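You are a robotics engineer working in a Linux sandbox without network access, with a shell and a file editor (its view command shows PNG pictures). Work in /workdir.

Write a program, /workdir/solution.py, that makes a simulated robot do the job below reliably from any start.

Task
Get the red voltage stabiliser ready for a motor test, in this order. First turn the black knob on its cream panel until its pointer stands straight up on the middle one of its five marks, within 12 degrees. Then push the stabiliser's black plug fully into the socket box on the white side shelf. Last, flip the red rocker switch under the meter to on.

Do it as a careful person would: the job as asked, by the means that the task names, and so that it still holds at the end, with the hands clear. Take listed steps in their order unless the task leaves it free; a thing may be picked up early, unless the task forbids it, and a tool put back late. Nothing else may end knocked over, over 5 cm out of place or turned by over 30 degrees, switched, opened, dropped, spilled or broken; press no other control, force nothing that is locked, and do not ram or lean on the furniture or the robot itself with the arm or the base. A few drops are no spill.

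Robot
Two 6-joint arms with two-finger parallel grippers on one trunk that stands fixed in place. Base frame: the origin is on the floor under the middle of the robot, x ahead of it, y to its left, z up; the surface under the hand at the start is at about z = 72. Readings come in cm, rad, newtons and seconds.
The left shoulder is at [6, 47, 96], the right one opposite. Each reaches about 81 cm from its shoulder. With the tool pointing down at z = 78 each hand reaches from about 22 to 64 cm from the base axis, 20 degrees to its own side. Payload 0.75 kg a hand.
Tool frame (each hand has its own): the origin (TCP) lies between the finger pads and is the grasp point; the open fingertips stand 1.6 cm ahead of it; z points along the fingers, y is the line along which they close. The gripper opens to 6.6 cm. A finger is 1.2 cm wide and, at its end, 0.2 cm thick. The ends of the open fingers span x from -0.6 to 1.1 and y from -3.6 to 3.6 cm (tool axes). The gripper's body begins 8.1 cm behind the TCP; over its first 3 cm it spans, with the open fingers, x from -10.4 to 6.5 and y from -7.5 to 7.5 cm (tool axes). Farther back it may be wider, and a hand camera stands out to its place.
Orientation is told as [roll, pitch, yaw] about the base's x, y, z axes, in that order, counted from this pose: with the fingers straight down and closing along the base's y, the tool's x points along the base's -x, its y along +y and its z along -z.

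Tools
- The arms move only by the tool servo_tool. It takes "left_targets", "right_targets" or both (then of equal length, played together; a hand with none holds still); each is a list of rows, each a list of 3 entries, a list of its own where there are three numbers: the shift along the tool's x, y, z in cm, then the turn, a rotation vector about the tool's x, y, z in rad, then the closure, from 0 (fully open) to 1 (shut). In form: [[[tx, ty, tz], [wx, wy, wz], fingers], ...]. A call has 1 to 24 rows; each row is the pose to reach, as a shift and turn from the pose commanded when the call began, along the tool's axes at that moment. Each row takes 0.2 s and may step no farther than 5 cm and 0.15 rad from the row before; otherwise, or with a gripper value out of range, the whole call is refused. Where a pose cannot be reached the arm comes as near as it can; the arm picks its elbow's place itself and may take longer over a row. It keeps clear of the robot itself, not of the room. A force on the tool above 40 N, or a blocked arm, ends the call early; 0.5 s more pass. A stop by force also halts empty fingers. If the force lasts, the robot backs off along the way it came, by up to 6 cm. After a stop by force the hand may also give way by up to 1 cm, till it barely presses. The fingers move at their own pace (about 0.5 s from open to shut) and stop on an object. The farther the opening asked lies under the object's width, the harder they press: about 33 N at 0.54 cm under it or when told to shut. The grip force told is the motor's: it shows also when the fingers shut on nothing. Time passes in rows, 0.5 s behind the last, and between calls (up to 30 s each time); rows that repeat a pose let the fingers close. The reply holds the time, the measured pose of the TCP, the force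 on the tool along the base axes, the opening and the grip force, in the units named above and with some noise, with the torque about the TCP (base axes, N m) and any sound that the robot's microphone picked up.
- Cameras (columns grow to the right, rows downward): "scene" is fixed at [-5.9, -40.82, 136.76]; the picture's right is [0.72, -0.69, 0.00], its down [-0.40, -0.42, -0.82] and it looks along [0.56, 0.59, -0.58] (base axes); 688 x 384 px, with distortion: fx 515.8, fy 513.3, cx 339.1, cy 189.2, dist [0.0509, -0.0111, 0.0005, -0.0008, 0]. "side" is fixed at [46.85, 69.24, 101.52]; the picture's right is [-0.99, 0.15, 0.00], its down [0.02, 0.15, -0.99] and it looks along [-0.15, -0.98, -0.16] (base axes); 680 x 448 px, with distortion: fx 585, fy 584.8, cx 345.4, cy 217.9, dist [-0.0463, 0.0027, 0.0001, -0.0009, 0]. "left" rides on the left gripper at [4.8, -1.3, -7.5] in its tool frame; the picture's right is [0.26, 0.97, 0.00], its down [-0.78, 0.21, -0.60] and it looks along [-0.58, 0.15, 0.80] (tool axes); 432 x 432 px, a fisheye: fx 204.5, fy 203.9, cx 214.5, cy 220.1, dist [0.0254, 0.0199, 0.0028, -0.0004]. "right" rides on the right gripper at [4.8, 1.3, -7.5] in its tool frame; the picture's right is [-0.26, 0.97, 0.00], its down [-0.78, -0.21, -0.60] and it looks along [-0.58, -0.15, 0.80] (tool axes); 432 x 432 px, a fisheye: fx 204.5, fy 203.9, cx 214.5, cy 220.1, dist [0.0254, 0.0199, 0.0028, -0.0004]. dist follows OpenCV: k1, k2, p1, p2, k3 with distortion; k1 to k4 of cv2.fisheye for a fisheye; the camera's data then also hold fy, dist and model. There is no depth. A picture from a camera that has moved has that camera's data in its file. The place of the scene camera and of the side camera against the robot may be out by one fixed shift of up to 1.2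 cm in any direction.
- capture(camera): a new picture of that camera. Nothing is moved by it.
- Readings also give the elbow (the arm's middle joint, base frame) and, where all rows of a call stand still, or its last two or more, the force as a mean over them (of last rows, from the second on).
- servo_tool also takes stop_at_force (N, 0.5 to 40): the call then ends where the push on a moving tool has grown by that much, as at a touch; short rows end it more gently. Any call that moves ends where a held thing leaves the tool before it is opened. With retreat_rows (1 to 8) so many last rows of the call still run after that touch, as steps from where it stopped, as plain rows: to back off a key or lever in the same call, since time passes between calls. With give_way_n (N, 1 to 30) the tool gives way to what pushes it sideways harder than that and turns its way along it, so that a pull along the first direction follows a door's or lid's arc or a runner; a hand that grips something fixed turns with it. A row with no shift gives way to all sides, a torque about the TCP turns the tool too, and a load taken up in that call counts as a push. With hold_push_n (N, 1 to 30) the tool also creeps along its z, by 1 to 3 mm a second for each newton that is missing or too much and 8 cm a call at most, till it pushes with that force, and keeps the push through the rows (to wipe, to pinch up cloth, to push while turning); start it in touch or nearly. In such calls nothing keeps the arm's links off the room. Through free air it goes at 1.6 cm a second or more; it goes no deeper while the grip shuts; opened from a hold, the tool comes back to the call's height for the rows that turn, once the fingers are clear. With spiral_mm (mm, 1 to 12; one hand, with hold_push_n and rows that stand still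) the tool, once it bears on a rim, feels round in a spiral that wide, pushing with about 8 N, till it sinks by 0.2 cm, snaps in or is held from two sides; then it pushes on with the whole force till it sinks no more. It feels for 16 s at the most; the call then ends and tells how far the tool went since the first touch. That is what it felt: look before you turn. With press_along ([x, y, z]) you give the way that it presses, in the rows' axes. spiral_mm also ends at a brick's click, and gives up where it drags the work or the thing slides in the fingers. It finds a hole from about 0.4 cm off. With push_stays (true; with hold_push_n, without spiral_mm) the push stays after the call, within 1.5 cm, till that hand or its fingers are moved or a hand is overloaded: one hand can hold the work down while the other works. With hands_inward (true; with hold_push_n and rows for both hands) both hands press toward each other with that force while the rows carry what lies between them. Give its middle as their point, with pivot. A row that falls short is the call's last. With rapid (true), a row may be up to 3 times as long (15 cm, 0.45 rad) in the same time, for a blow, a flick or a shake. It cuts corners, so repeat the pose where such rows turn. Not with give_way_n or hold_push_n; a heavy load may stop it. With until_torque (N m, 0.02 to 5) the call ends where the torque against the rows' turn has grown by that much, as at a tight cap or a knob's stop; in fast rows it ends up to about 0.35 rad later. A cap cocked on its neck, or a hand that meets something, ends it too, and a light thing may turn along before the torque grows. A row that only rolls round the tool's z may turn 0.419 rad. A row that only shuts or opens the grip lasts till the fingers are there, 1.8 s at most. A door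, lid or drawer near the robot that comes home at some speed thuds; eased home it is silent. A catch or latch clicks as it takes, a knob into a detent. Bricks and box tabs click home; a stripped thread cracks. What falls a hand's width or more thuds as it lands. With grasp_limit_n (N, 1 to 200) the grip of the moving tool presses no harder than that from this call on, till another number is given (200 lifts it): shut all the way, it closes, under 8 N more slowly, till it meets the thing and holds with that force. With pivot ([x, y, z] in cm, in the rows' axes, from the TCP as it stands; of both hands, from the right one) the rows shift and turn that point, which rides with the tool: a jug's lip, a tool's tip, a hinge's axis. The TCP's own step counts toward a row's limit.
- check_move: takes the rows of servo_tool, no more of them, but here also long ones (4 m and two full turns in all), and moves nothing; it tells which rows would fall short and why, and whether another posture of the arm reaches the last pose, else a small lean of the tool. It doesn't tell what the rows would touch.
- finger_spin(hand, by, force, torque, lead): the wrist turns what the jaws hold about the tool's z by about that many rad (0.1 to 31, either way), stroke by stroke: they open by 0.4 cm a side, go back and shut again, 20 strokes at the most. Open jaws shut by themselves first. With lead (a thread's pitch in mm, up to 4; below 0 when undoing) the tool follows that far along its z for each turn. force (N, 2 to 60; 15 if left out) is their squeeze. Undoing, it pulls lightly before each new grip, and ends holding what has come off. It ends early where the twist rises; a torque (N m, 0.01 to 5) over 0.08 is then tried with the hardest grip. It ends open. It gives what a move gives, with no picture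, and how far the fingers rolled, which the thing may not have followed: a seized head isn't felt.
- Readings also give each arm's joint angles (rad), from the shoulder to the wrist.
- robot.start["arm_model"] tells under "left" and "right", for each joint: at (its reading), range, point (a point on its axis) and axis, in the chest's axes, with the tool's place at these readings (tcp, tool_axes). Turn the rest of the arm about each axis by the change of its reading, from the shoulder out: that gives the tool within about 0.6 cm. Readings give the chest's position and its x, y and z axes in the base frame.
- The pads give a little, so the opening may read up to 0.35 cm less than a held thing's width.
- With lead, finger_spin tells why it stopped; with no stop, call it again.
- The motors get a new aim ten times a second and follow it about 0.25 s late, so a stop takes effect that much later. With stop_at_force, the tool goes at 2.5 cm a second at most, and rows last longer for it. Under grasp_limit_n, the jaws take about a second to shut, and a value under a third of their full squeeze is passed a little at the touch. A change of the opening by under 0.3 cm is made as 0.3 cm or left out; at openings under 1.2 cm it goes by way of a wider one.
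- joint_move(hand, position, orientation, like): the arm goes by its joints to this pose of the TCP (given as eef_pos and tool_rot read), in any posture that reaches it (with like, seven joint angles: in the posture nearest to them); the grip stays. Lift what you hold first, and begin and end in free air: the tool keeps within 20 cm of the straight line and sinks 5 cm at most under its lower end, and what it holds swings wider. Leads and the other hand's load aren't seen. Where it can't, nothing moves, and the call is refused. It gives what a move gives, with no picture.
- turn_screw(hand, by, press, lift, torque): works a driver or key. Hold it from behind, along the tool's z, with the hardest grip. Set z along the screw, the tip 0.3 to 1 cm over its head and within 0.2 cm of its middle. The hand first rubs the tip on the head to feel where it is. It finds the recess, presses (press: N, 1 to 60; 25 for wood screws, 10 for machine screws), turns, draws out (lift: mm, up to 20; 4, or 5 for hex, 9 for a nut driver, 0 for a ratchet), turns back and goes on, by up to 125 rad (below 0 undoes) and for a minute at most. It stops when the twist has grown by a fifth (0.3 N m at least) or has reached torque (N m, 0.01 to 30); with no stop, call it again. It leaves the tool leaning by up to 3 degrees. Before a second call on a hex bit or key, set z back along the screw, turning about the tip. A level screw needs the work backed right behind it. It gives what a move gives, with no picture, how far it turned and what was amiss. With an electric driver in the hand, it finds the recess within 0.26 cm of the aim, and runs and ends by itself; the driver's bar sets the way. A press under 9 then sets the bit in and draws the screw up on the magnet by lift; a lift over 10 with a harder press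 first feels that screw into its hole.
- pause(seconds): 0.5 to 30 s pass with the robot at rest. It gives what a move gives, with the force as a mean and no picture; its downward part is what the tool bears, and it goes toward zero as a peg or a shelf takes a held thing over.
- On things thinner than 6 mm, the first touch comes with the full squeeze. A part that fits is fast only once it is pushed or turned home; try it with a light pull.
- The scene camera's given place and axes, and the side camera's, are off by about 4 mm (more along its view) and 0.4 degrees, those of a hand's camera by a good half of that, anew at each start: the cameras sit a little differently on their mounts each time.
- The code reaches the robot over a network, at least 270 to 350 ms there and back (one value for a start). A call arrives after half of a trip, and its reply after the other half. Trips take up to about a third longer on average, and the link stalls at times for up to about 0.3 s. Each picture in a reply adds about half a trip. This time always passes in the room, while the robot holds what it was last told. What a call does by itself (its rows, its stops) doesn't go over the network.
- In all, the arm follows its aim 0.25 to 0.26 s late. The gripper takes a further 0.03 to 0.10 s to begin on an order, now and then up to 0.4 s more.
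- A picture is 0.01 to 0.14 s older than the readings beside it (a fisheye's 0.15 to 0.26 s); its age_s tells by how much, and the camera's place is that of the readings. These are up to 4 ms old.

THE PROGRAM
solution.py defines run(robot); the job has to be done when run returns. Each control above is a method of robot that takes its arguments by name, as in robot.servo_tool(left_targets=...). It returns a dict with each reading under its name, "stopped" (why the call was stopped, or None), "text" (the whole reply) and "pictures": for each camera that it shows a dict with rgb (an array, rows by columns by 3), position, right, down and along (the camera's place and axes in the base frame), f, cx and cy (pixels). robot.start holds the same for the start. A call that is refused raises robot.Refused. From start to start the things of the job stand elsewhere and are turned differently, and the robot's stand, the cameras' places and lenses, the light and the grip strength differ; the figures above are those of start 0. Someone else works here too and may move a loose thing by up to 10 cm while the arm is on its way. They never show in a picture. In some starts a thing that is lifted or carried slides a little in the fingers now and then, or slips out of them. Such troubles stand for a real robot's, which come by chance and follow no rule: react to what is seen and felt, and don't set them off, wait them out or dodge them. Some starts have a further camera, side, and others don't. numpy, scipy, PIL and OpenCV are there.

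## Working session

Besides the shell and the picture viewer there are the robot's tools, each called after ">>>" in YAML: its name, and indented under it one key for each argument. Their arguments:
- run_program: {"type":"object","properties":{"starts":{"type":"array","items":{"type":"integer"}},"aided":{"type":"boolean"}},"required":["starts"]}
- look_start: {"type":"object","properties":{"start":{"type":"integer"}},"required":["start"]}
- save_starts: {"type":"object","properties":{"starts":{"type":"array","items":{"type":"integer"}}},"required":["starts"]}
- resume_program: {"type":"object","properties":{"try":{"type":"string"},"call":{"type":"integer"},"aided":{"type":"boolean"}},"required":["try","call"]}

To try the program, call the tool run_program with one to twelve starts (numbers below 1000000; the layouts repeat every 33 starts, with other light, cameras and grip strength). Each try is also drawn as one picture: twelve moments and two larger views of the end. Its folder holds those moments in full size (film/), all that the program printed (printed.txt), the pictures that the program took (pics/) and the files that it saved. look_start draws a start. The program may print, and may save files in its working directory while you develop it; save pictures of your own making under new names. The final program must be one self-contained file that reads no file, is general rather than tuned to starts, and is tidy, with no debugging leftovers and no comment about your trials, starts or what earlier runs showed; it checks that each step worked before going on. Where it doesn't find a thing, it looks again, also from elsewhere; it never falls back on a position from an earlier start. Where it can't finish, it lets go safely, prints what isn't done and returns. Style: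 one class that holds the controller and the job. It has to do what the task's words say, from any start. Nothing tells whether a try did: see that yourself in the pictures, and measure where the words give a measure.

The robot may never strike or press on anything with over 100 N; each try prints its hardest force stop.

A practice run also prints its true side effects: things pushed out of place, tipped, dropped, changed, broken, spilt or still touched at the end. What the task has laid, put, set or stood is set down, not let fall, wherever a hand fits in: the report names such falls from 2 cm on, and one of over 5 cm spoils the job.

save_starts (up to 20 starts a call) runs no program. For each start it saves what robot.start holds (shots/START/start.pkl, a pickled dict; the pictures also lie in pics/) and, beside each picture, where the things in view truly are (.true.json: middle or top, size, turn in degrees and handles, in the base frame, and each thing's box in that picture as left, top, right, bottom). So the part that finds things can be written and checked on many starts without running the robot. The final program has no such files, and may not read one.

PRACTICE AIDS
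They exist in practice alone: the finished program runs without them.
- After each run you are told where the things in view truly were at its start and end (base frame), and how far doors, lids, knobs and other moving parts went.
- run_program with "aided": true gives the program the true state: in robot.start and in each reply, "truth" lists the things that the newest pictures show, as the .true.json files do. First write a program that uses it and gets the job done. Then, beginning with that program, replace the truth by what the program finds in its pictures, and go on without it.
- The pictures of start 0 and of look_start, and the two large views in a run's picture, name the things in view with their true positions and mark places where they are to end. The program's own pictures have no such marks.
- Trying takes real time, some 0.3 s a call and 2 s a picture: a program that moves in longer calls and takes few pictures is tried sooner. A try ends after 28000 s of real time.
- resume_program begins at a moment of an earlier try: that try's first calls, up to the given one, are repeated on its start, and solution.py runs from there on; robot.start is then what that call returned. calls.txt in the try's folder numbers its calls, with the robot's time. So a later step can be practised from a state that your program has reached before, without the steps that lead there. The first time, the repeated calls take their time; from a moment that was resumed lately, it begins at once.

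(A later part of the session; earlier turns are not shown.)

```bash
cd /workdir && ls && ls dev src && wc -l src/* && cat dev/build.sh
```

```text
dev
pics
runs
shots
solution.py
src
start0
dev:
a10.py
a11.py
a12.py
a13.py
a14.py
a15.py
a16.py
a17.py
a18.py
a2.py
a3.py
a4.py
a5.py
a6.py
a7.py
a8.py
a9.py
b1.py
b2.py
b3.py
base.py
blob_030_start131_78.txt
build.sh
c1.py
c10.py
c11.py
c12.py
c13.py
c2.py
c3.py
c4.py
c5.py
c6.py
c7.py
c8.py
c9.py
calib.py
cam.py
core0.py
e1.py
e10.py
e11.py
e2.py
e3.py
e4.py
e5.py
e6.py
e7.py
e8.py
e9.py
ed.py
f1.py
f2.py
f3.pkl
f3.py
f4.py
f5.py
g1.py
g10.py
g2.py
g3.py
g4.py
g5.py
g6.py
g7.py
g8.npy
g8.py
g9.py
hook.py
k1.npz
k1.py
k2.pkl
k2.py
k3.pkl
k3.py
k4.npy
k4.py
kin.py
lib.py
m.png
m2.png
mont.py
n1.py
p1.py
p2.py
p3.py
p4.py
pan.pkl
plot.py
r1.py
r2.py
replay.py
resume.sh
s1.py
s2.py
s3.py
s4.py
s5.py
src_030
summ.py
t1.py
t2.py
t3.py
tr.py
w.py
w2.py
w3.py
w4.py
w4a.py
x1.py
xb.sh

src:
00_head.py
10_vision.py
20_shapes.py
30_arm.py
40_control.py
50_look.py
60_knob.py
65_find.py
70_plug.py
80_switch.py
90_run.py
   69 src/00_head.py
  214 src/10_vision.py
  255 src/20_shapes.py
  148 src/30_arm.py
  263 src/40_control.py
  175 src/50_look.py
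   36 src/60_knob.py
   66 src/65_find.py
  244 src/70_plug.py
   45 src/80_switch.py
   49 src/90_run.py
 1564 total
#!/bin/bash
cd /workdir; if [ -n "$1" ]; then cat src/*.py dev/hook.py dev/$1.py > solution.py; else cat src/*.py > solution.py; fi; python -c "import solution"; rm -rf __pycache__
```

```bash
cd /workdir && cat src/70_plug*
```

```text
    # ------------------------------------------------------------------------ taking the plug

    def socket_plan(self, grip, least=0.4):
        """The best way to put the plug in with this grip: merit, first posture, turn in the socket."""
        options = []
        for turn in (0, np.pi):
            seat = self.socket @ pose(UP * SEATED, UP * turn) @ grip
            options.append(self.plan(self.left, [lifted(seat, 4), seat, backed(seat, 3)], 1, least) + (turn,))
        return max(options, key=lambda option: option[0])

    def socket_grips(self):
        """The grips with which the plug can be put in, each with its merit."""
        grips = [plug_grip(side, tilt * DEG) for side in (1, -1) for tilt in (35, 31, 39, 43)]
        return [(merit, grip) for grip in grips for merit in self.socket_plan(grip)[:1] if merit > -1]

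    def take_plan(self, arm, plug, grip, opening):
        """The way to take the plug with this grip, or with one a little higher if that has no room.

        Gives the merit, the first posture and the grip.
        """
        solids = [(self.panel, *CASE)] + [(self.socket, *box) for box in FURNITURE]
        for higher in (0, 0.3, 0.55) if opening > 4 else (0,):
            tool = plug @ lifted(grip, higher)
            fingers = np.vstack([apply(backed(tool, back), finger_edges(opening)) for back in (0, 1, 2)])
            if min(box_distance(fingers, *solid).min() for solid in solids) > 0.15:
                poses = [backed(tool, 5), tool, lifted(tool, max(CARRY_HEIGHT - plug[2, 3], 1.5))]
                merit, q = self.plan(arm, poses, np.clip(plug[2, 3] - BENCH, 0, 3))
                return merit - higher, q, lifted(grip, higher)
        return -np.inf, None, grip

    def pick_plan(self, plug, grips, turns=(0,)):
        """The best of these grips for taking the plug: merit, first posture, grip.

        The hand may come askew by one of these turns; the shutting fingers then turn the plug.
        """
        options = [(-np.inf, None, None)]
        for (worth, grip), turn in itertools.product(grips, turns):
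            merit, q, grip = self.take_plan(self.left, plug, pose(turn=UP * turn * DEG) @ grip, WIDE)
            options.append((min(merit, worth) + 0.2 * (merit + worth) - 0.04 * abs(turn), q, grip))
        return max(options, key=lambda option: option[0])

    def take_plug(self, arm, plug, q, grip, opening=WIDE):
        """Go to the plug, looking at it on the way, shut the fingers on it and lift it."""
        if not self.travel(arm, q):
            raise RuntimeError("there is no way to the plug")
        for back in (2.3, 0):
            plug, fit = self.see_plug(self.look(arm), plug)
            if fit < 0.48:
                raise RuntimeError("the plug isn't where it was")
            if not back:
                self.set_fingers(arm, opening)
            self.settle(arm, backed(plug @ grip, back), 0.25)
        self.set_fingers(arm, SHUT)
        if abs(self.opening(arm) - (3.3 if opening > 4 else 0.9)) > 0.5:
            self.let_go(arm, opening)
            raise RuntimeError("the fingers missed the plug")
        arm.holding, self.grip = self.opening(arm), inv(plug) @ self.tool(arm)
        self.lift_plug(arm)

    def lift_plug(self, arm):
        rise = CARRY_HEIGHT - self.held(arm)[2, 3]
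        if rise > 0.5:
            self.glide(arm, lifted(self.tool(arm), rise), free=False)

    def carry(self, arm, q):
        """Take what the hand holds to a posture, straight if the arm can do that."""
        path = follow(arm, self.joints(arm), line(self.tool(arm), forward(arm, q), 1.5, 0.08), 0.03)
        if path is None or np.abs(path[-1] - q).max() > 0.1 or self.clearance(arm, path, floor=0).min() < 0.5:
            return self.travel(arm, q)
        return self.drive(arm, path)

    def stands(self, plug, grips):
        """Poses on the bench from which these grips can take the plug, however its cord turns it.

        Gives the best ones, each with its worth: less near the edge, over which the cord may pull it.
        """
        turns, stands = np.arange(-80, 81, 20), []
        middle = np.clip(apply(inv(self.panel), plug[:3, 3]), (-8, PIN_END, 10), (0, PIN_END, 21))
        for x, z in itertools.product((-2.5, 0, 2.5, 5), (-3, 0, 3)):
            place = apply(self.panel, middle + (x, 0, z))
            poses = [pose(place, UP * (bearing(plug[:3, 0]) + turn * DEG)) for turn in turns]
            merits = np.clip([self.pick_plan(T, grips)[0] for T in poses], 0, 1)
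            cost = 0.25 * gap(plug, poses[0])[0] + max(apply(inv(self.socket), place)[0] - BENCH_EDGE + 8, 0)
            for turn, T in zip(turns[2:-2], poses[2:-2]):
                likely = np.exp(-((turns - 0.7 * turn) / 35) ** 2) + 0.05
                stands.append((10 * np.average(merits, weights=likely) - cost - 0.02 * abs(turn), T))
        return sorted(stands, key=lambda stand: -stand[0])[:24]

    def stand_plan(self, arm, grip, stands):
        """The best way to set the plug down on one of these stands: merit, first posture, stand."""
        options = []
        for worth, stand in stands:
            merit, q = self.plan(arm, [lifted(stand @ grip, 2.5), stand @ grip, backed(stand @ grip, 4)], 2)
            options.append((min(merit, 1) + worth, q, stand))
        return max(options, key=lambda option: option[0])

    def stand_plug(self, arm, stands):
        """Set the plug down on the bench, leaning if it has turned too far in the fingers."""
        self.lift_plug(arm)
        for lean in (0, 20, -20, 40, -40):
            tip = pose(-UP * PIN_END, (lean * DEG, 0, 0)) @ pose(UP * PIN_END)
            _, q, stand = self.stand_plan(arm, self.grip, [(worth, T @ tip) for worth, T in stands])
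            if q is not None and self.carry(arm, q):
                self.glide(arm, stand @ self.grip, free=False)
                self.plug = stand
                self.let_go(arm)
                return
        raise RuntimeError("there is no place to set the plug down")

    def restand_plan(self, plug, stands):
        """The best way to take the plug for setting it down again: arm, first posture, grip, opening."""
        holds = [(0.02 * tilt + 0.1 * opening, plug_grip(side, tilt * DEG), opening)
                 for side in (1, -1) for tilt in (35, 25, 12) for opening in (WIDE, 4.8)]
        holds += [(-2 - 0.02 * abs(roll), sleeve_grip(side, tilt * DEG, roll * DEG), 2.4)
                  for side, tilt in ((1, 40), (1, 25), (1, 10), (-1, 10), (-1, 25)) for roll in (0, 15, -15, 30, -30)]
        options = [(-np.inf,)]
        for arm, (worth, grip, opening) in itertools.product(self.arms, holds):
            merit, q, grip = self.take_plan(arm, plug, grip, opening)
            if q is not None:
                options.append((min(merit, 1) + worth + self.stand_plan(arm, grip, stands)[0], arm, q, grip, opening))
        best = max(options, key=lambda option: option[0])
        if np.isinf(best[0]):
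            raise RuntimeError("the plug is out of reach")
        return best[1:]

    def restand_plug(self, plug, grips):
        """Move a plug that can't be taken for the socket as it stands."""
        self.restands += 1
        self.park(self.left)
        stands = self.stands(plug, grips)
        arm, q, grip, opening = self.restand_plan(plug, stands)
        if not arm.calibrated:
            self.study_panel(arm)
        self.take_plug(arm, plug, q, grip, opening)
        self.stand_plug(arm, stands)

    # ------------------------------------------------------------------------ plugging in

    def see_held(self, arm, view):
        """Measure how the plug sits in the fingers, where it may have slid."""
        tool, held = view.place @ inv(arm.mount), inv(self.grip)
        guess = tool @ facing(held[:3, 3] * (1, 0, 1), held[:3, 2] * (1, 0, 1), held[:3, 0] * (0, 1, 0))
        plug, fit = self.fit(view, plug_shape, guess, (0.15, 0.3, 0.3, 0.12, 0.03, 0.03), 15)
        if fit < 0.68:
            wider = self.fit(view, plug_shape, guess, (0.15, 0.8, 0.8, 0.4, 0.03, 0.03), 30)
            plug, fit = max((plug, fit + 0.04), wider, key=lambda found: found[1])
        if fit < 0.45:
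            raise RuntimeError("the plug can't be made out in the fingers")
        self.grip = inv(plug) @ tool
        hide_plug(view, plug)

    def align_plug(self, arm, turn):
        """Hold the pins straight over the holes; gives the socket's pose as the hand sees it."""
        socket = self.socket @ pose(turn=UP * turn)
        for height in (PIN_END + 1.5, PIN_END + 0.8, PIN_END + 0.8, PIN_END + 0.8):
            self.settle(arm, lifted(socket, height) @ self.grip, 0.2, inv(self.grip)[:3, 3])
            view = self.look(arm)
            self.see_held(arm, view)
            seen = self.see_socket(arm, view)
            socket = pose((self.socket if seen is None else seen)[:3, 3], self.socket[:3, :3]) @ pose(turn=UP * turn)
            far, askew = gap(self.held(arm), lifted(socket, PIN_END + 0.8))
            if far < 0.4 and askew < 3 * DEG:
                break
        return socket

    def sweep_face(self, arm, socket):
        """Slide the pins low over the socket from the bench's side: that ploughs the cord off its face."""
        for beyond in (2.4, 1.7, 1):
            poses = [pose(x * self.socket[:3, 0] + (PIN_END + height) * UP) @ socket @ self.grip
                     for x, height in ((0, 7), (-6, 7), (-6, 0.9), (-3, 0.4), (beyond, 0.25))]
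            if self.plan(arm, [self.tool(arm)] + poses, 1, 0)[1] is not None:
                self.glide(arm, *poses[:3], step=1.5)
                self.settle(arm, poses[3])
                self.glide(arm, poses[4], free=False)
                return

    def push_plug(self, arm, socket):
        """Lower the plug and push it home; if it gives way without a snap, wiggle it to find the holes.

        The soft joints are each led by as much as makes the push a straight one.
        """
        inward, middle = bearing(arm.shoulder - socket[:3, 3]), inv(self.grip)[:3, 3]

        def over(height, aside=0.1, way=0.0):
            return pose((aside * np.cos(inward + way), aside * np.sin(inward + way), height)) @ socket @ self.grip

        for height, within in ((PIN_END, 0.25), (SEATED + 0.5, 0.13)):
            self.settle(arm, over(height), within, middle)
        q = polished(arm, self.joints(arm), over(SEATED - 0.3))
        for force in range(0, 28, 3):
            x, y, z = apply(inv(socket) @ self.tool(arm), middle)
            if not self.latched and z > SEATED - 0.35 and np.hypot(x, y) < 0.5:
                self.drive(arm, [q - point_slopes(arm, q, middle) @ UP * force / STIFFNESS], free=False)
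        for aside, way in [(0.1, 0)] + [(0.35, way * DEG) for way in range(0, 360, 60)]:
            if not self.latched:
                self.glide(arm, over(SEATED - 0.2, aside, way), free=False)

    def insert_plug(self, arm):
        """Carry the plug over and push it home; after a miss, lift it, aim again and clear the way."""
        self.see_held(arm, self.look(arm))
        if apply(self.grip, FINGERTIP)[2] > 0.75:
            raise RuntimeError("the plug has slid too far in the fingers")
        _, q, turn = self.socket_plan(self.grip, 0)
        if q is None or not self.carry(arm, q):
            raise RuntimeError("there is no way to the socket with this grip")
        for misses in range(4):
            socket = self.align_plug(arm, turn)
            if misses:
                self.sweep_face(arm, socket)
            self.push_plug(arm, socket)
            if not self.latched:
                self.glide(arm, lifted(self.tool(arm), 2.5), free=False, step=0.4)
            if self.latched:
                return
        raise RuntimeError("the plug doesn't go home")

    def plug_shows(self, arm, seat):
        """Whether the plug is seen in its seat, from where the hand is or else from other sides."""
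        target = seat[:3, 3]
        for turn in (None, 20, -20, 0):
            if turn is None or self.view_from(arm, target, bearing(target - arm.shoulder), (turn,), (50, 60), (7, 10)):
                if self.fit(self.look(arm), plug_shape, seat, [0.3] * 3 + [0.03] * 3, 15)[1] > 0.5:
                    return True
        return False

    def plug_in(self):
        """Put the plug in with the hand on the socket's side, or first stand it where that hand can."""
        arm, views = self.left, self.room_views()
        if not arm.calibrated or not self.sighted("panel"):
            self.study_panel(arm)
        if self.sighted("socket") < 2:
            self.study_socket(arm)
        grips = self.socket_grips()
        self.find_plug(arm, views)
        merit, q, grip = self.pick_plan(self.plug, grips, (0, 9, -9))
        if merit < 0.3 - 0.7 * self.restands:
            self.restand_plug(self.plug, grips)
        else:
            self.take_plug(arm, self.plug, q, grip)
            self.insert_plug(arm)
            self.plug = self.held(arm)
            self.let_go(arm, arm.holding + 1.3)
            self.latched = self.latched and self.plug_shows(arm, self.plug)
```

```bash
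cd /workdir && cat src/00_head.py src/10_vision.py src/20_shapes.py
```

```text
"""Set the stabiliser's knob, plug the stabiliser in and switch it on.

Lengths are in cm and angles in rad. A pose is a 4 x 4 matrix; world poses are in the base frame.
"""
import itertools
import re
from types import SimpleNamespace

import cv2
import numpy as np
from scipy.optimize import least_squares, nnls
from scipy.spatial.transform import Rotation

UP = np.array([0.0, 0.0, 1.0])
HANDS = ("left", "right")
TOOL_DOWN = np.diag([-1.0, 1.0, -1.0])
DEG = np.pi / 180
WIDE, SHUT = 6.6, 0.0
PATIENCE = 10  # the job is given up after this many troubles


def unit(v):
    v = np.asarray(v, float)
    return v / np.maximum(np.linalg.norm(v, axis=-1, keepdims=True), 1e-12)


def pose(shift=(0, 0, 0), turn=(0, 0, 0)):
    """A pose from a shift and a rotation vector or matrix."""
    turn = np.asarray(turn, float)
    T = np.eye(4)
    T[:3, :3] = turn if turn.ndim == 2 else cv2.Rodrigues(turn)[0]
    T[:3, 3] = shift
    return T


def inv(T):
    return pose(-T[:3, :3].T @ T[:3, 3], T[:3, :3].T)


def rotvec(T):
    return Rotation.from_matrix(T[:3, :3]).as_rotvec()


def apply(T, points):
    return np.asarray(points, float) @ T[:3, :3].T + T[:3, 3]


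def facing(place, z, x):
    """The pose at `place` with this z axis and its x axis as near to `x` as can be."""
    z = unit(z)
    x = unit(np.asarray(x, float) - z * np.dot(x, z))
    return pose(place, np.column_stack([x, np.cross(z, x), z]))


def blend(A, B, t):
    step = inv(A) @ B
    return A @ pose(t * step[:3, 3], t * rotvec(step))


def gap(A, B):
    """Distance and angle between two poses."""
    return np.linalg.norm(A[:3, 3] - B[:3, 3]), np.linalg.norm(rotvec(inv(A) @ B))


def box_distance(points, T, low, high):
    local = apply(inv(T), points)
    out = np.maximum(np.asarray(low) - local, local - np.asarray(high))
    return np.linalg.norm(np.maximum(out, 0), axis=-1) + np.minimum(out.max(-1), 0)


# ---------------------------------------------------------------------------- pictures

def project(view, points):
    """Pixels of points that are given in the camera's axes."""
    pic = view.pic
    d = pic.get("dist", np.zeros(5))
    x, y, z = np.moveaxis(points, -1, 0)
    if pic.get("model") == "fisheye":
        r = np.maximum(np.hypot(x, y), 1e-9)
        t = np.arctan2(r, z)
        s = t * t
        k = t * (1 + s * (d[0] + s * (d[1] + s * (d[2] + s * d[3])))) / r
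        u, v = x * k, y * k
    else:
        x, y = x / np.maximum(z, 1e-3), y / np.maximum(z, 1e-3)
        s = np.minimum(x * x + y * y, 1.5)
        k = 1 + s * (d[0] + s * (d[1] + s * d[4]))
        u = x * k + 2 * d[2] * x * y + d[3] * (s + 2 * x * x)
        v = y * k + d[2] * (s + 2 * y * y) + 2 * d[3] * x * y
    pixels = np.stack([pic["f"] * u + pic["cx"], pic.get("fy", pic["f"]) * v + pic["cy"]], -1)
    return np.clip(pixels, -3000, 3000)


def sight(view, pixels):
    """World directions of pixels."""
    pic = view.pic
    flat = (np.reshape(pixels, (-1, 2)) - (pic["cx"], pic["cy"])) / (pic["f"], pic.get("fy", pic["f"]))
    r = np.maximum(np.linalg.norm(flat, axis=1, keepdims=True), 1e-9)
    t = np.linspace(0, 1.5 if pic.get("model") == "fisheye" else 0.85, 200)
    radius = project(view, np.column_stack([np.sin(t), 0 * t, np.cos(t)]))[:, 0] - pic["cx"]
    t = np.interp(r, radius / pic["f"], t)
    return np.hstack([flat / r * np.sin(t), np.cos(t)]) @ view.place[:3, :3].T


def on_level(view, pixels, height):
    """World points at this height that the pixels show (far away for rays that miss it)."""
    rays, eye = sight(view, pixels), view.place[:3, 3]
    return eye + rays * ((height - eye[2]) / np.minimum(rays[:, 2:], -1e-3))


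def sample(image, pixels):
    flat = np.asarray(pixels, np.float32).reshape(-1, pixels.shape[-2], 2)
    values = cv2.remap(image, flat, None, cv2.INTER_LINEAR, borderMode=cv2.BORDER_CONSTANT)
    return values.reshape(pixels.shape[:-1] + image.shape[2:])


def make_view(pic, place):
    """A picture with its camera's pose, prepared for finding edges."""
    rgb = np.asarray(pic["rgb"], np.float32)
    view = SimpleNamespace(pic=pic, place=place, rgb=rgb, maps=None)
    view.light = cv2.GaussianBlur(np.sqrt(rgb @ np.float32([0.2, 0.6, 0.2]) + 4), (0, 0), 0.7)
    soft = cv2.GaussianBlur(rgb, (0, 0), 1.3)
    view.tint = np.sqrt(soft[..., 0] + 4) - np.sqrt(soft[..., 2] + 4)
    view.free = np.zeros(rgb.shape[:2], np.float32)
    view.free[3:-3, 3:-3] = 1
    if pic.get("model") == "fisheye":
        rows, columns = np.indices(view.free.shape)
        view.free *= np.hypot(columns - pic["cx"], rows - pic["cy"]) < 1.1 * pic["f"]
    return view


def hide(view, corners):
    """Leave out what lies behind the polygon with these world corners."""
    t = np.linspace(0, 1, 9)[:, None]
    border = np.vstack([a + t * (b - a) for a, b in zip(corners, np.roll(corners, -1, 0))])
    cv2.fillPoly(view.free, [np.int32(np.round(project(view, apply(inv(view.place), border))))], 0)


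# An outline is an array of rows (point, tangent, kind). Seen in the picture, a STEP is brighter
# on the left of its tangent, an EDGE is a step either way and a LINE is thin and dark.
STEP, EDGE, LINE = 0, 1, 2


def path(corners, kind, spacing=0.5, closed=False):
    corners = np.asarray(corners, float)
    rows = []
    for a, b in zip(corners, np.roll(corners, -1, 0) if closed else corners[1:]):
        n = max(1, round(np.linalg.norm(b - a) / spacing))
        rows += [np.r_[a + (b - a) * (i + 0.5) / n, unit(b - a), kind] for i in range(n)]
    return np.array(rows)


def ring(x, y, z, radius, kind, count, bright_inside=False):
    t = np.arange(count) * 2 * np.pi / count
    c, s, one, way = np.cos(t), np.sin(t), np.ones(count), 1 if bright_inside else -1
    return np.column_stack([x + radius * c, y + radius * s, z * one,
                            -way * s, way * c, 0 * one, kind * one])


def frame(x, y, z, width, height, kind, spacing=0.5, bright_inside=False):
    turns = [(-1, -1), (1, -1), (1, 1), (-1, 1)][::1 if bright_inside else -1]
    return path([(x + a * width / 2, y + b * height / 2, z) for a, b in turns], kind, spacing, True)


def drawn(view, shape, T):
    """The outline of `shape` at the world pose T, with its pixels and their normals."""
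    seen = inv(view.place) @ T
    outline = shape(inv(seen)[:3, 3])
    points = apply(seen, outline[:, :3])
    pixels = project(view, points)
    along = unit(project(view, points + 0.01 * outline[:, 3:6] @ seen[:3, :3].T) - pixels)
    return outline, pixels, np.column_stack([along[:, 1], -along[:, 0]])


def edge_maps(view, pad):
    """How well each pixel answers to each kind of edge in each of 16 directions."""
    if view.maps is None:
        slopes = [[cv2.Sobel(image, cv2.CV_32F, dx, 1 - dx, scale=1 / 8) for dx in (1, 0)]
                  for image in (cv2.GaussianBlur(view.light, (0, 0), 0.7), 2 * view.tint)]
        total = sum(gx * gx + gy * gy for gx, gy in slopes) + 0.012
        maps = np.zeros((2, 16) + view.free.shape, np.float32)
        for k in range(16):
            c, s = np.cos(k * np.pi / 8), np.sin(k * np.pi / 8)
            light, tint = [np.float32(gx * c + gy * s) for gx, gy in slopes]
            either = ((light * light + tint * tint) / total) ** 2
            for kind, answer in ((STEP, either * (light > 0)), (EDGE, either)):
                answer = cv2.blur(cv2.dilate(answer, np.ones((3, 3))), (3, 3))
                maps[kind, k] = np.where(view.free > 0, answer, 0.15)
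        view.maps = np.pad(maps, ((0, 0), (0, 0), (pad, pad), (pad, pad)), constant_values=0.15)
    return view.maps


def search(view, shape, guesses, radius, keep=4, stride=2):
    """Slide each guess over the picture by up to `radius` pixels.

    Gives the best few as (score, guess, the pixel to which the guess's origin has slid).
    """
    pad = 128
    maps = edge_maps(view, pad)
    windows = np.lib.stride_tricks.sliding_window_view(maps, (2 * radius + 1,) * 2, (2, 3))
    found = []
    for T in guesses:
        outline, pixels, normals = drawn(view, shape, T)
        corner = np.clip(np.int32(np.round(pixels)) + pad - radius, 0,
                         np.array(windows.shape[3:1:-1]) - 1)
        way = np.int32(np.round(np.arctan2(normals[:, 1], normals[:, 0]) * 8 / np.pi)) % 16
        kind = np.minimum(np.int32(outline[:, 6]), EDGE)
        score = windows[kind, way, corner[:, 1], corner[:, 0], ::stride, ::stride].mean(0)
        row, column = np.unravel_index(score.argmax(), score.shape)
        origin = project(view, apply(inv(view.place), T[:3, 3]))
        found.append((score.max(), T, origin + np.array([column, row]) * stride - radius))
    return sorted(found, key=lambda item: -item[0])[:keep]


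def swung(view, T, pixel):
    """The pose T, turned about the camera until its origin shows at this pixel."""
    eye = view.place[:3, 3]
    old, new = unit(T[:3, 3] - eye), sight(view, pixel)[0]
    axis = np.cross(old, new)
    return pose(eye, unit(axis) * np.arctan2(np.linalg.norm(axis), old @ new)) @ pose(-eye) @ T


def nearest_edges(view, kinds, pixels, normals, reach):
    """For each outline point, the way along its normal to a fitting edge, and its strength."""
    steps = np.arange(-2 * reach - 4, 2 * reach + 5) / 2
    grid = pixels[:, None] + steps[:, None] * normals[:, None]
    side = 0.7 * normals[:, None, ::-1] * (1, -1)
    light, tint = [sum(sample(image, grid + k * side) for k in (-1, 0, 1)) / 3
                   for image in (view.light, view.tint)]
    rise, change = [image[:, 4:-2] - image[:, 2:-4] for image in (light, tint)]
    dip = 0.8 * (np.minimum(light[:, 6:], light[:, :-6]) - light[:, 3:-3])
    answer = np.choose(np.int32(kinds)[:, None], [rise, np.hypot(rise, 2 * change), dip])
    answer = np.maximum(answer, 0) * (sample(view.free, grid[:, 3:-3]) > 0.99)
    before, middle, after = answer[:, :-2], answer[:, 1:-1], answer[:, 2:]
    strength = middle ** 2 / (middle ** 2 + 0.012) * ((middle >= before) & (middle > after))
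    steps = steps[4:-4]
    best = (strength * middle ** 0.25 * np.exp(-0.7 * (steps / reach) ** 2)).argmax(1)
    a, b, c, strength = [v[np.arange(len(best)), best] for v in (before, middle, after, strength)]
    return steps[best] + np.clip(0.25 * (c - a) / np.maximum(2 * b - a - c, 1e-6), -0.3, 0.3), strength


def refine(view, shape, T, spread, prior=None, reaches=(5, 4, 3, 2, 2, 1.5)):
    """Fit the pose T to the picture's edges.

    `spread` tells how far it may stray from `prior`, in shifts and turns along the prior's axes.
    Gives the pose, the share of the visible outline that lies on edges and the share in view.
    """
    prior = T if prior is None else prior
    stiffness = np.diag(1 / np.square(spread))
    back = inv(view.place)
    for reach in reaches:
        outline, pixels, normals = drawn(view, shape, T)
        way, strength = nearest_edges(view, outline[:, 6], pixels, normals, reach)
        goal = pixels + way[:, None] * normals
        slopes = np.column_stack([
            ((project(view, apply(back @ T @ pose(d[:3], d[3:]), outline[:, :3])) - pixels)
             * normals).sum(1) for d in 1e-4 * np.eye(6)]) / 1e-4
        for _ in range(3):
            miss = ((goal - project(view, apply(back @ T, outline[:, :3]))) * normals).sum(1)
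            weight = 2 * strength / (1 + (miss / (0.35 * reach)) ** 2) ** 2
            off = inv(prior) @ T
            step = np.linalg.solve((slopes.T * weight) @ slopes + stiffness,
                                   (slopes.T * weight) @ miss - stiffness @ np.r_[off[:3, 3], rotvec(off)])
            T = T @ pose(step[:3], step[3:])
    free = sample(view.free, pixels) > 0.99
    return T, (strength * np.exp(-(miss / 1.0) ** 2))[free].sum() / max(free.sum(), 1), free.mean()


def locate(view, shape, guess, spread, radius, tries=60):
    """Find a shape near a guessed pose: gives the pose, its fit and the share of it in view."""
    random = np.random.default_rng(0)
    best = refine(view, shape, guess, spread)
    centre = guess
    for scale in (1, 0.5, 0.25):
        draws = scale * np.asarray(spread) * random.uniform(-1.3, 1.3, (tries, 6))
        origin = project(view, apply(inv(view.place), centre[:3, 3]))
        guesses = [swung(view, centre @ pose(d[:3], d[3:]), origin) for d in draws]
        for _, T, pixel in search(view, shape, guesses, max(4, int(radius * scale ** 2)), 4):
            fit = refine(view, shape, swung(view, T, pixel), spread, guess)
            best = max(best, fit, key=lambda f: f[1] * min(f[2] + 0.4, 1))
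        centre = best[0]
    return best



# ---------------------------------------------------------------------------- the things
# A shape gives its outline as seen from `eye`, both in the thing's own axes.
# Panel: origin on the bench under its middle, x to the viewer's right, y up, z out of it.
# Socket: origin between its holes, x along them, z up.
# Plug: origin in the middle of its body, x along its two pins, the cord toward -y, z up.

CASE = (-10.75, 0, -29.5), (10.75, 17.2, 0)
KNOB = np.array([4.25, 7.6, 0.0])
ROCKER = np.array([-7.37, 3.69, 0.0])
ROCKER_ON = np.array([0.0, 0.8, 0.0])
LAMP = np.array([-3.76, 3.99, 0.09])
PLUG_HALF = np.array([1.68, 1.22, 1.13])
PIN_X, PIN_END, SEATED = 1.06, 2.8, 1.3
FINGERTIP = np.array([-0.13, 0.0, 1.6])
BENCH, SHELF, SOCKET_TOP, LOOSE_HEIGHT = 72.0, 69.0, 73.4, 4.3
CARRY_HEIGHT = SOCKET_TOP + PIN_END + 1.5

# Boxes in the socket's axes: the pipe beside it; its plate, its box, the shelf and the bench.
BENCH_EDGE = -10.0
PIPE = (7.1, -0.8, -9), (9.1, 1.4, 150)
FURNITURE = [((-4.2, -4.2, -5), (4.2, 4.2, 0)), ((-4.8, -4.8, -5), (4.8, 4.8, -1)),
             ((-7.3, -30, -7), (7, 30, SHELF - SOCKET_TOP)),
             ((-150, -150, -7), (BENCH_EDGE, 30, BENCH - SOCKET_TOP))]


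def rod(eye, axis, centres, radii, stations, kind=EDGE):
    """The outline of the hull of round rods that run along one axis."""
    across = [(axis + 1) % 3, (axis + 2) % 3]
    way = np.asarray(centres, float) - eye[across]
    far, mean = np.linalg.norm(way, axis=1), way.mean(0)
    bearing = np.arctan2(mean[0] * way[:, 1] - mean[1] * way[:, 0], way @ mean)
    if np.ptp(bearing) > 2.4 or far.min() < 1.2 * np.max(radii):
        return np.zeros((0, 7))
    rows = np.zeros((2, len(stations), 7))
    for side, row in zip((-1, 1), rows):
        k = (side * bearing + np.max(radii) / far).argmax()
        t = np.arctan2(way[k, 1], way[k, 0]) + side * (np.pi / 2 + np.arcsin(np.mean(radii) / far[k]))
        row[:, axis], row[:, 6] = stations, kind
        row[:, across] = centres[k] + np.outer(radii, (np.cos(t), np.sin(t)))
        row[:, 3:6] = unit(row[-1, :3] - row[0, :3])
    return rows.reshape(-1, 7)


def raised(eye, outline, height):
    """The outline of a boss: as it is on the viewer's side, at this height on the other."""
    rows = outline.copy()
    outward = np.column_stack([-rows[:, 4], rows[:, 3]])
    rows[((eye[:2] - rows[:, :2]) * outward).sum(1) < 0, 2] = height
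    return rows


def panel_shape(eye):
    return np.vstack([
        raised(eye, frame(-5.26, 11.11, 0, 6.86, 5.69, STEP, 0.8), 0.41),
        frame(-5.26, 11.11, 0.39, 6.28, 5.11, STEP, 0.75, bright_inside=True),
        raised(eye, frame(*ROCKER, 1.42, 2.06, STEP, 0.65), 0.55),
        ring(*LAMP, 0.54, EDGE, 8),
        raised(eye, ring(*KNOB, 1.85, STEP, 24), 1.35),
        path([(-10.49, 2, 0), (-10.49, 16.93, 0), (10.43, 16.93, 0), (10.43, 1.5, 0)], EDGE, 1.3),
        path([(-8, 0.73, 0), (10, 0.73, 0)], STEP, 1.3)])


SOCKET_PLATE = frame(0, 0, 0, 8.39, 8.39, EDGE, 0.8)
SOCKET_FACE = np.vstack([ring(0, 0, 0, 2.47, LINE, 32)] + [ring(x, 0, 0, 0.2, STEP, 8) for x in (-PIN_X, PIN_X)])


def socket_shape(eye):
    return np.vstack([raised(eye, SOCKET_PLATE, -0.16), SOCKET_FACE])


def plug_shape(eye):
    body = []
    for axis, (count, radius) in enumerate(((9, 0.25), (6, 0.41), (6, 0.5))):
        b, c = np.roll(PLUG_HALF, -axis)[1:] - radius
        body.append(rod(eye, axis, [(b, c), (b, -c), (-b, c), (-b, -c)], radius,
                        np.linspace(-1, 1, count) * (PLUG_HALF[axis] - 0.45)))
    parts = np.vstack(
        [rod(eye, 1, [(0, 0)], np.linspace(0.6, 0.41, 6), np.linspace(-1.4, -3.1, 6))]
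        + [rod(eye, 2, [(x, 0)], 0.175, np.linspace(-1.4, -2.65, 5)) for x in (-PIN_X, PIN_X)]
        + [(x + d, 0.15 * np.sign(eye[1]), -PIN_END, 1, 0, 0, EDGE) for x in (-PIN_X, PIN_X) for d in (-0.04, 0.04)]
        + [(0.41 * np.sin(t), -3.22, 0.41 * np.cos(t), np.cos(t), 0, -np.sin(t), EDGE) for t in (-0.7, -0.25, 0.25, 0.7)])
    toward = parts[:, None, :3] + np.linspace(0, 5, 21)[:, None] * unit(eye - parts[:, :3])[:, None]
    return np.vstack(body + [parts[(np.abs(toward) - PLUG_HALF).max(2).min(1) > 0.05]])


def finger_shape(eye):
    """The open fingers, in the tool's axes."""
    lines = [[(0.86, 3.3, 1.6), (-0.13, 3.3, 1.6), (-2.53, 3.95, -5.22)],
             [(-1.71, 4.0, -5.58), (0.22, 3.49, -0.15), (1.05, 3.88, -4.3)],
             [(0.86, 3.3, 1.6), (1.85, 3.92, -3.79)], [(0.84, 3.55, 1.6), (1.91, 5.63, -3.6)],
             [(-1.71, 4.0, -5.58), (1.37, 4.04, -5.59)]]
    return np.vstack([path(np.multiply(line, (1, side, 1)), EDGE) for line in lines for side in (-1, 1)])


def finger_edges(opening):
    """Points along the fingers' edges, in the tool's axes."""
    lines = [((0.86, 0, 1.6), (1.85, 0.6, -3.8)), ((-0.13, 0, 1.6), (-2.5, 0.65, -5.2)),
             ((0.86, 0.25, 1.6), (1.9, 2.3, -3.6)), ((-0.13, 0.25, 1.6), (-1.9, 2.3, -3.6))]
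    points = np.vstack([np.linspace(a, b, 12) for a, b in lines]) + (0, opening / 2, 0)
    return np.vstack([points, points * (1, -1, 1)])


def hide_fingers(view, tool, opening):
    corners = np.array([(1.1, 0.3, 1.75), (1, -0.12, 1.75), (-0.3, -0.12, 1.75), (-2.8, 0.5, -5.2),
                        (-2.2, 0.5, -8), (2.9, 0.5, -8), (3.1, 2.4, -5.4), (2.1, 2.4, -3.6)])
    for side in (-1, 1):
        hide(view, apply(tool, (corners + (0, opening / 2, 0)) * (1, side, 1)))
    view.free[385:] = 0


def upright_panel(x, y, heading):
    out = np.array([np.cos(heading), np.sin(heading), 0])
    return facing((x, y, BENCH), out, np.cross(UP, out))


def find_case(views):
    """The panel's pose, roughly, from the red of the stabiliser's case in the pictures."""
    low, high = np.array(CASE)
    grid = (np.array(list(itertools.product(range(5), repeat=2))) + 0.5) / 5
    points, normals, areas = [], [], []
    for axis, end in ((0, 0), (0, 1), (1, 1), (2, 0), (2, 1)):
        points.append(low + np.insert(grid, axis, end, 1) * (high - low))
        normals.append(np.tile(np.eye(3)[axis] * (2 * end - 1), (len(grid), 1)))
        areas.append(np.full(len(grid), np.delete(high - low, axis).prod()))
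    points, normals, areas = np.vstack(points), np.vstack(normals), np.concatenate(areas)
    is_front = normals[:, 2] > 0
    reds = []
    for view in views:
        r, g, b = np.moveaxis(cv2.GaussianBlur(view.rgb, (0, 0), 1.5), -1, 0)
        red = (r - 2 * g + b) / (r + g + b + 30)
        red = np.clip((red - np.median(red[view.free > 0]) - 0.03) / 0.04, 0, 1) * (r > b)
        reds.append(cv2.GaussianBlur(np.float32(red - 0.25) * view.free, (0, 0), 2))

    def score(places):
        frames = np.array([upright_panel(x, y, heading) for x, y, heading in places])
        world = points @ frames[:, :3, :3].transpose(0, 2, 1) + frames[:, None, :3, 3]
        outward = normals @ frames[:, :3, :3].transpose(0, 2, 1)
        total = 0
        for view, red in zip(views, reds):
            eye = view.place[:3, 3]
            nearness = np.linalg.norm(eye - (50, 0, BENCH)) / np.linalg.norm(eye - world, axis=-1)
            shown = np.maximum((unit(eye - world) * outward).sum(-1), 0) * areas * nearness ** 2
            seen = sample(red, project(view, apply(inv(view.place), world)))
            total = total + (shown * np.where(is_front, -np.maximum(seen, 0), seen)).sum(1)
        return total

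    random = np.random.default_rng(0)
    places = np.array([(x, y, np.arctan2(-y, -x) + turn * DEG) for x in range(20, 80, 4)
                       for y in range(-60, 61, 4) for turn in (-20, 0, 20)])
    for scale in (1, 0.6, 0.35, 0.2):
        best = places[score(places).argmax()]
        places = np.vstack([best, best + scale * random.normal(size=(200, 3)) * (3, 3, 0.1)])
    return upright_panel(*best)


def scan(view, shape, stances, region, spread, keep=8):
    """Search a picture for a thing that rests in one of these stances (poses over the origin).

    `region` tells which world points come into question. Gives (fit, pose) pairs, best first.
    """
    height, (rows, columns) = stances[0][2, 3], view.free.shape
    tiles = np.array([(u, v) for v in range(24, rows, 48) for u in range(24, columns, 48)], float)
    found = []
    for pixel, point in zip(tiles, on_level(view, tiles, height)):
        u, v = np.int32(pixel)
        if region(point) and view.free[v - 24:v + 24, u - 24:u + 24].mean() > 0.25:
            found += search(view, shape, [pose(point - UP * height) @ T for T in stances], 24, 2)
    fits = []
    for _, T, pixel in sorted(found, key=lambda item: -item[0])[:2 * keep]:
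        T = pose(on_level(view, pixel, height)[0], T[:3, :3])
        T, fit, shown = refine(view, shape, T, spread, reaches=(3, 2, 2, 1.5, 1.5))
        fits.append((fit * min(shown + 0.2, 1), T))
    return sorted(fits, key=lambda item: -item[0])[:keep]


def agreed(findings, chance):
    """Rank the poses found in several pictures by how far their fits, together, beat chance."""
    ranked = []
    for fit, T in sorted(itertools.chain(*findings), key=lambda item: -item[0]):
        support = [max([other - chance for other, U in found if gap(T, U)[0] < 3.5] + [0]) for found in findings]
        ranked.append((sum(support) + 0.5 * fit, T))
    poses = []
    for _, T in sorted(ranked, key=lambda item: -item[0]):
        if all(gap(T, U)[0] > 3.5 for U in poses):
            poses.append(T)
    return poses


def pointer_angle(view, panel):
    """How far clockwise from straight up the knob points, or None where that doesn't show.

    The pointer is a white stroke on one half of a dark bar whose long edges may glint.
    """
    def ridge(across, width):
        return (1 - (across / width) ** 2 / 2) * np.exp(-(across / width) ** 2 / 4)

    face = np.array([(x, y, 2.15) for x, y in itertools.product(np.arange(-20, 21) * 0.08, repeat=2)
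                     if np.hypot(x, y) < 1.6])
    pixels = project(view, apply(inv(view.place) @ panel, KNOB + face))
    if sample(view.free, pixels).mean() < 0.9:
        return None
    seen = sample(view.light, pixels)
    seen = seen - np.median(seen)
    fits = []
    for angle, aside in itertools.product(np.arange(-110, 111, 2) * DEG, np.linspace(-0.12, 0.12, 5)):
        across, along, _ = apply(pose((aside, 0, 0), UP * angle), face).T
        parts = [ridge(across, 0.11) * np.clip((along - 0.4) / 0.3, 0, 1),
                 ridge(across - 0.29, 0.09), ridge(across + 0.29, 0.09)]
        weights, rest = nnls(np.column_stack(parts), seen)
        fits.append((seen @ seen - rest ** 2, angle, weights[0]))
    score, angle, white = max(fits)
    rival = max(other for other, turn, _ in fits if abs(turn - angle) > 25 * DEG)
    return angle if white > 1 and score > 1.3 * rival else None


def lamp_lit(view, panel):
    """Whether the pilot lamp outshines the panel round it, or None where it doesn't show."""
    seen = inv(view.place) @ panel
    lamp, beside = [project(view, apply(seen, ring(*LAMP, radius, EDGE, 16)[:, :3])) for radius in (0.25, 1.3)]
    if sample(view.free, lamp).min() < 1:
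        return None
    return np.median(sample(view.rgb, lamp)[:, 0]) > 0.95 * np.median(sample(view.rgb, beside)[:, 0])


def knob_grip(panel, pitch, roll):
    """The tool's pose on the knob: pitched down, then rolled anticlockwise about the knob's axis."""
    lean = facing((0, 0, 1.3), (0, -np.sin(pitch), -np.cos(pitch)), (0, -1, 0))
    return panel @ pose(KNOB, UP * roll) @ lean @ pose((-0.33, 0, -1))


def plug_grip(side, tilt):
    """The tool's pose in the plug's axes: across its body, leaning toward one side of its y."""
    return facing((0, 0, 0.4), (0, side * np.sin(tilt), -np.cos(tilt)), (0, -side, 0)) @ pose((-0.33, 0, -0.7))


def sleeve_grip(side, tilt, roll):
    """Like plug_grip, but on the cord's sleeve, for a plug whose body has no room beside it."""
    lean = facing((0, -2.2 if side > 0 else -2.9, 0), (0, side * np.sin(tilt), -np.cos(tilt)), (0, -side, 0))
    return pose(turn=(0, roll, 0)) @ lean @ pose((-0.36, 0, -1))


def hide_plug(view, plug):
    corners = np.array(list(itertools.product((-1, 1), repeat=3)))
    boxes = [((0, 0, 0), PLUG_HALF + 0.1), ((0, -3, 0), (0.6, 2, 0.6))]
    for middle, half in boxes + [((x, 0, -2), (0.27, 0.27, 1.05)) for x in (-PIN_X, PIN_X)]:
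        pixels = project(view, apply(inv(view.place) @ plug, middle + corners * half))
        cv2.fillConvexPoly(view.free, cv2.convexHull(np.int32(np.round(pixels))), 0)


def rocker_touch(panel, pitch, turn, height):
    """The tool's pose with its shut fingertips this far out from the rocker's upper half."""
    lean = facing((0, 0, 0), (0, -np.sin(pitch), -np.cos(pitch)), (0, -1, 0))
    return panel @ pose(ROCKER + ROCKER_ON + UP * height, (0, turn, 0)) @ lean @ pose(-FINGERTIP)
```

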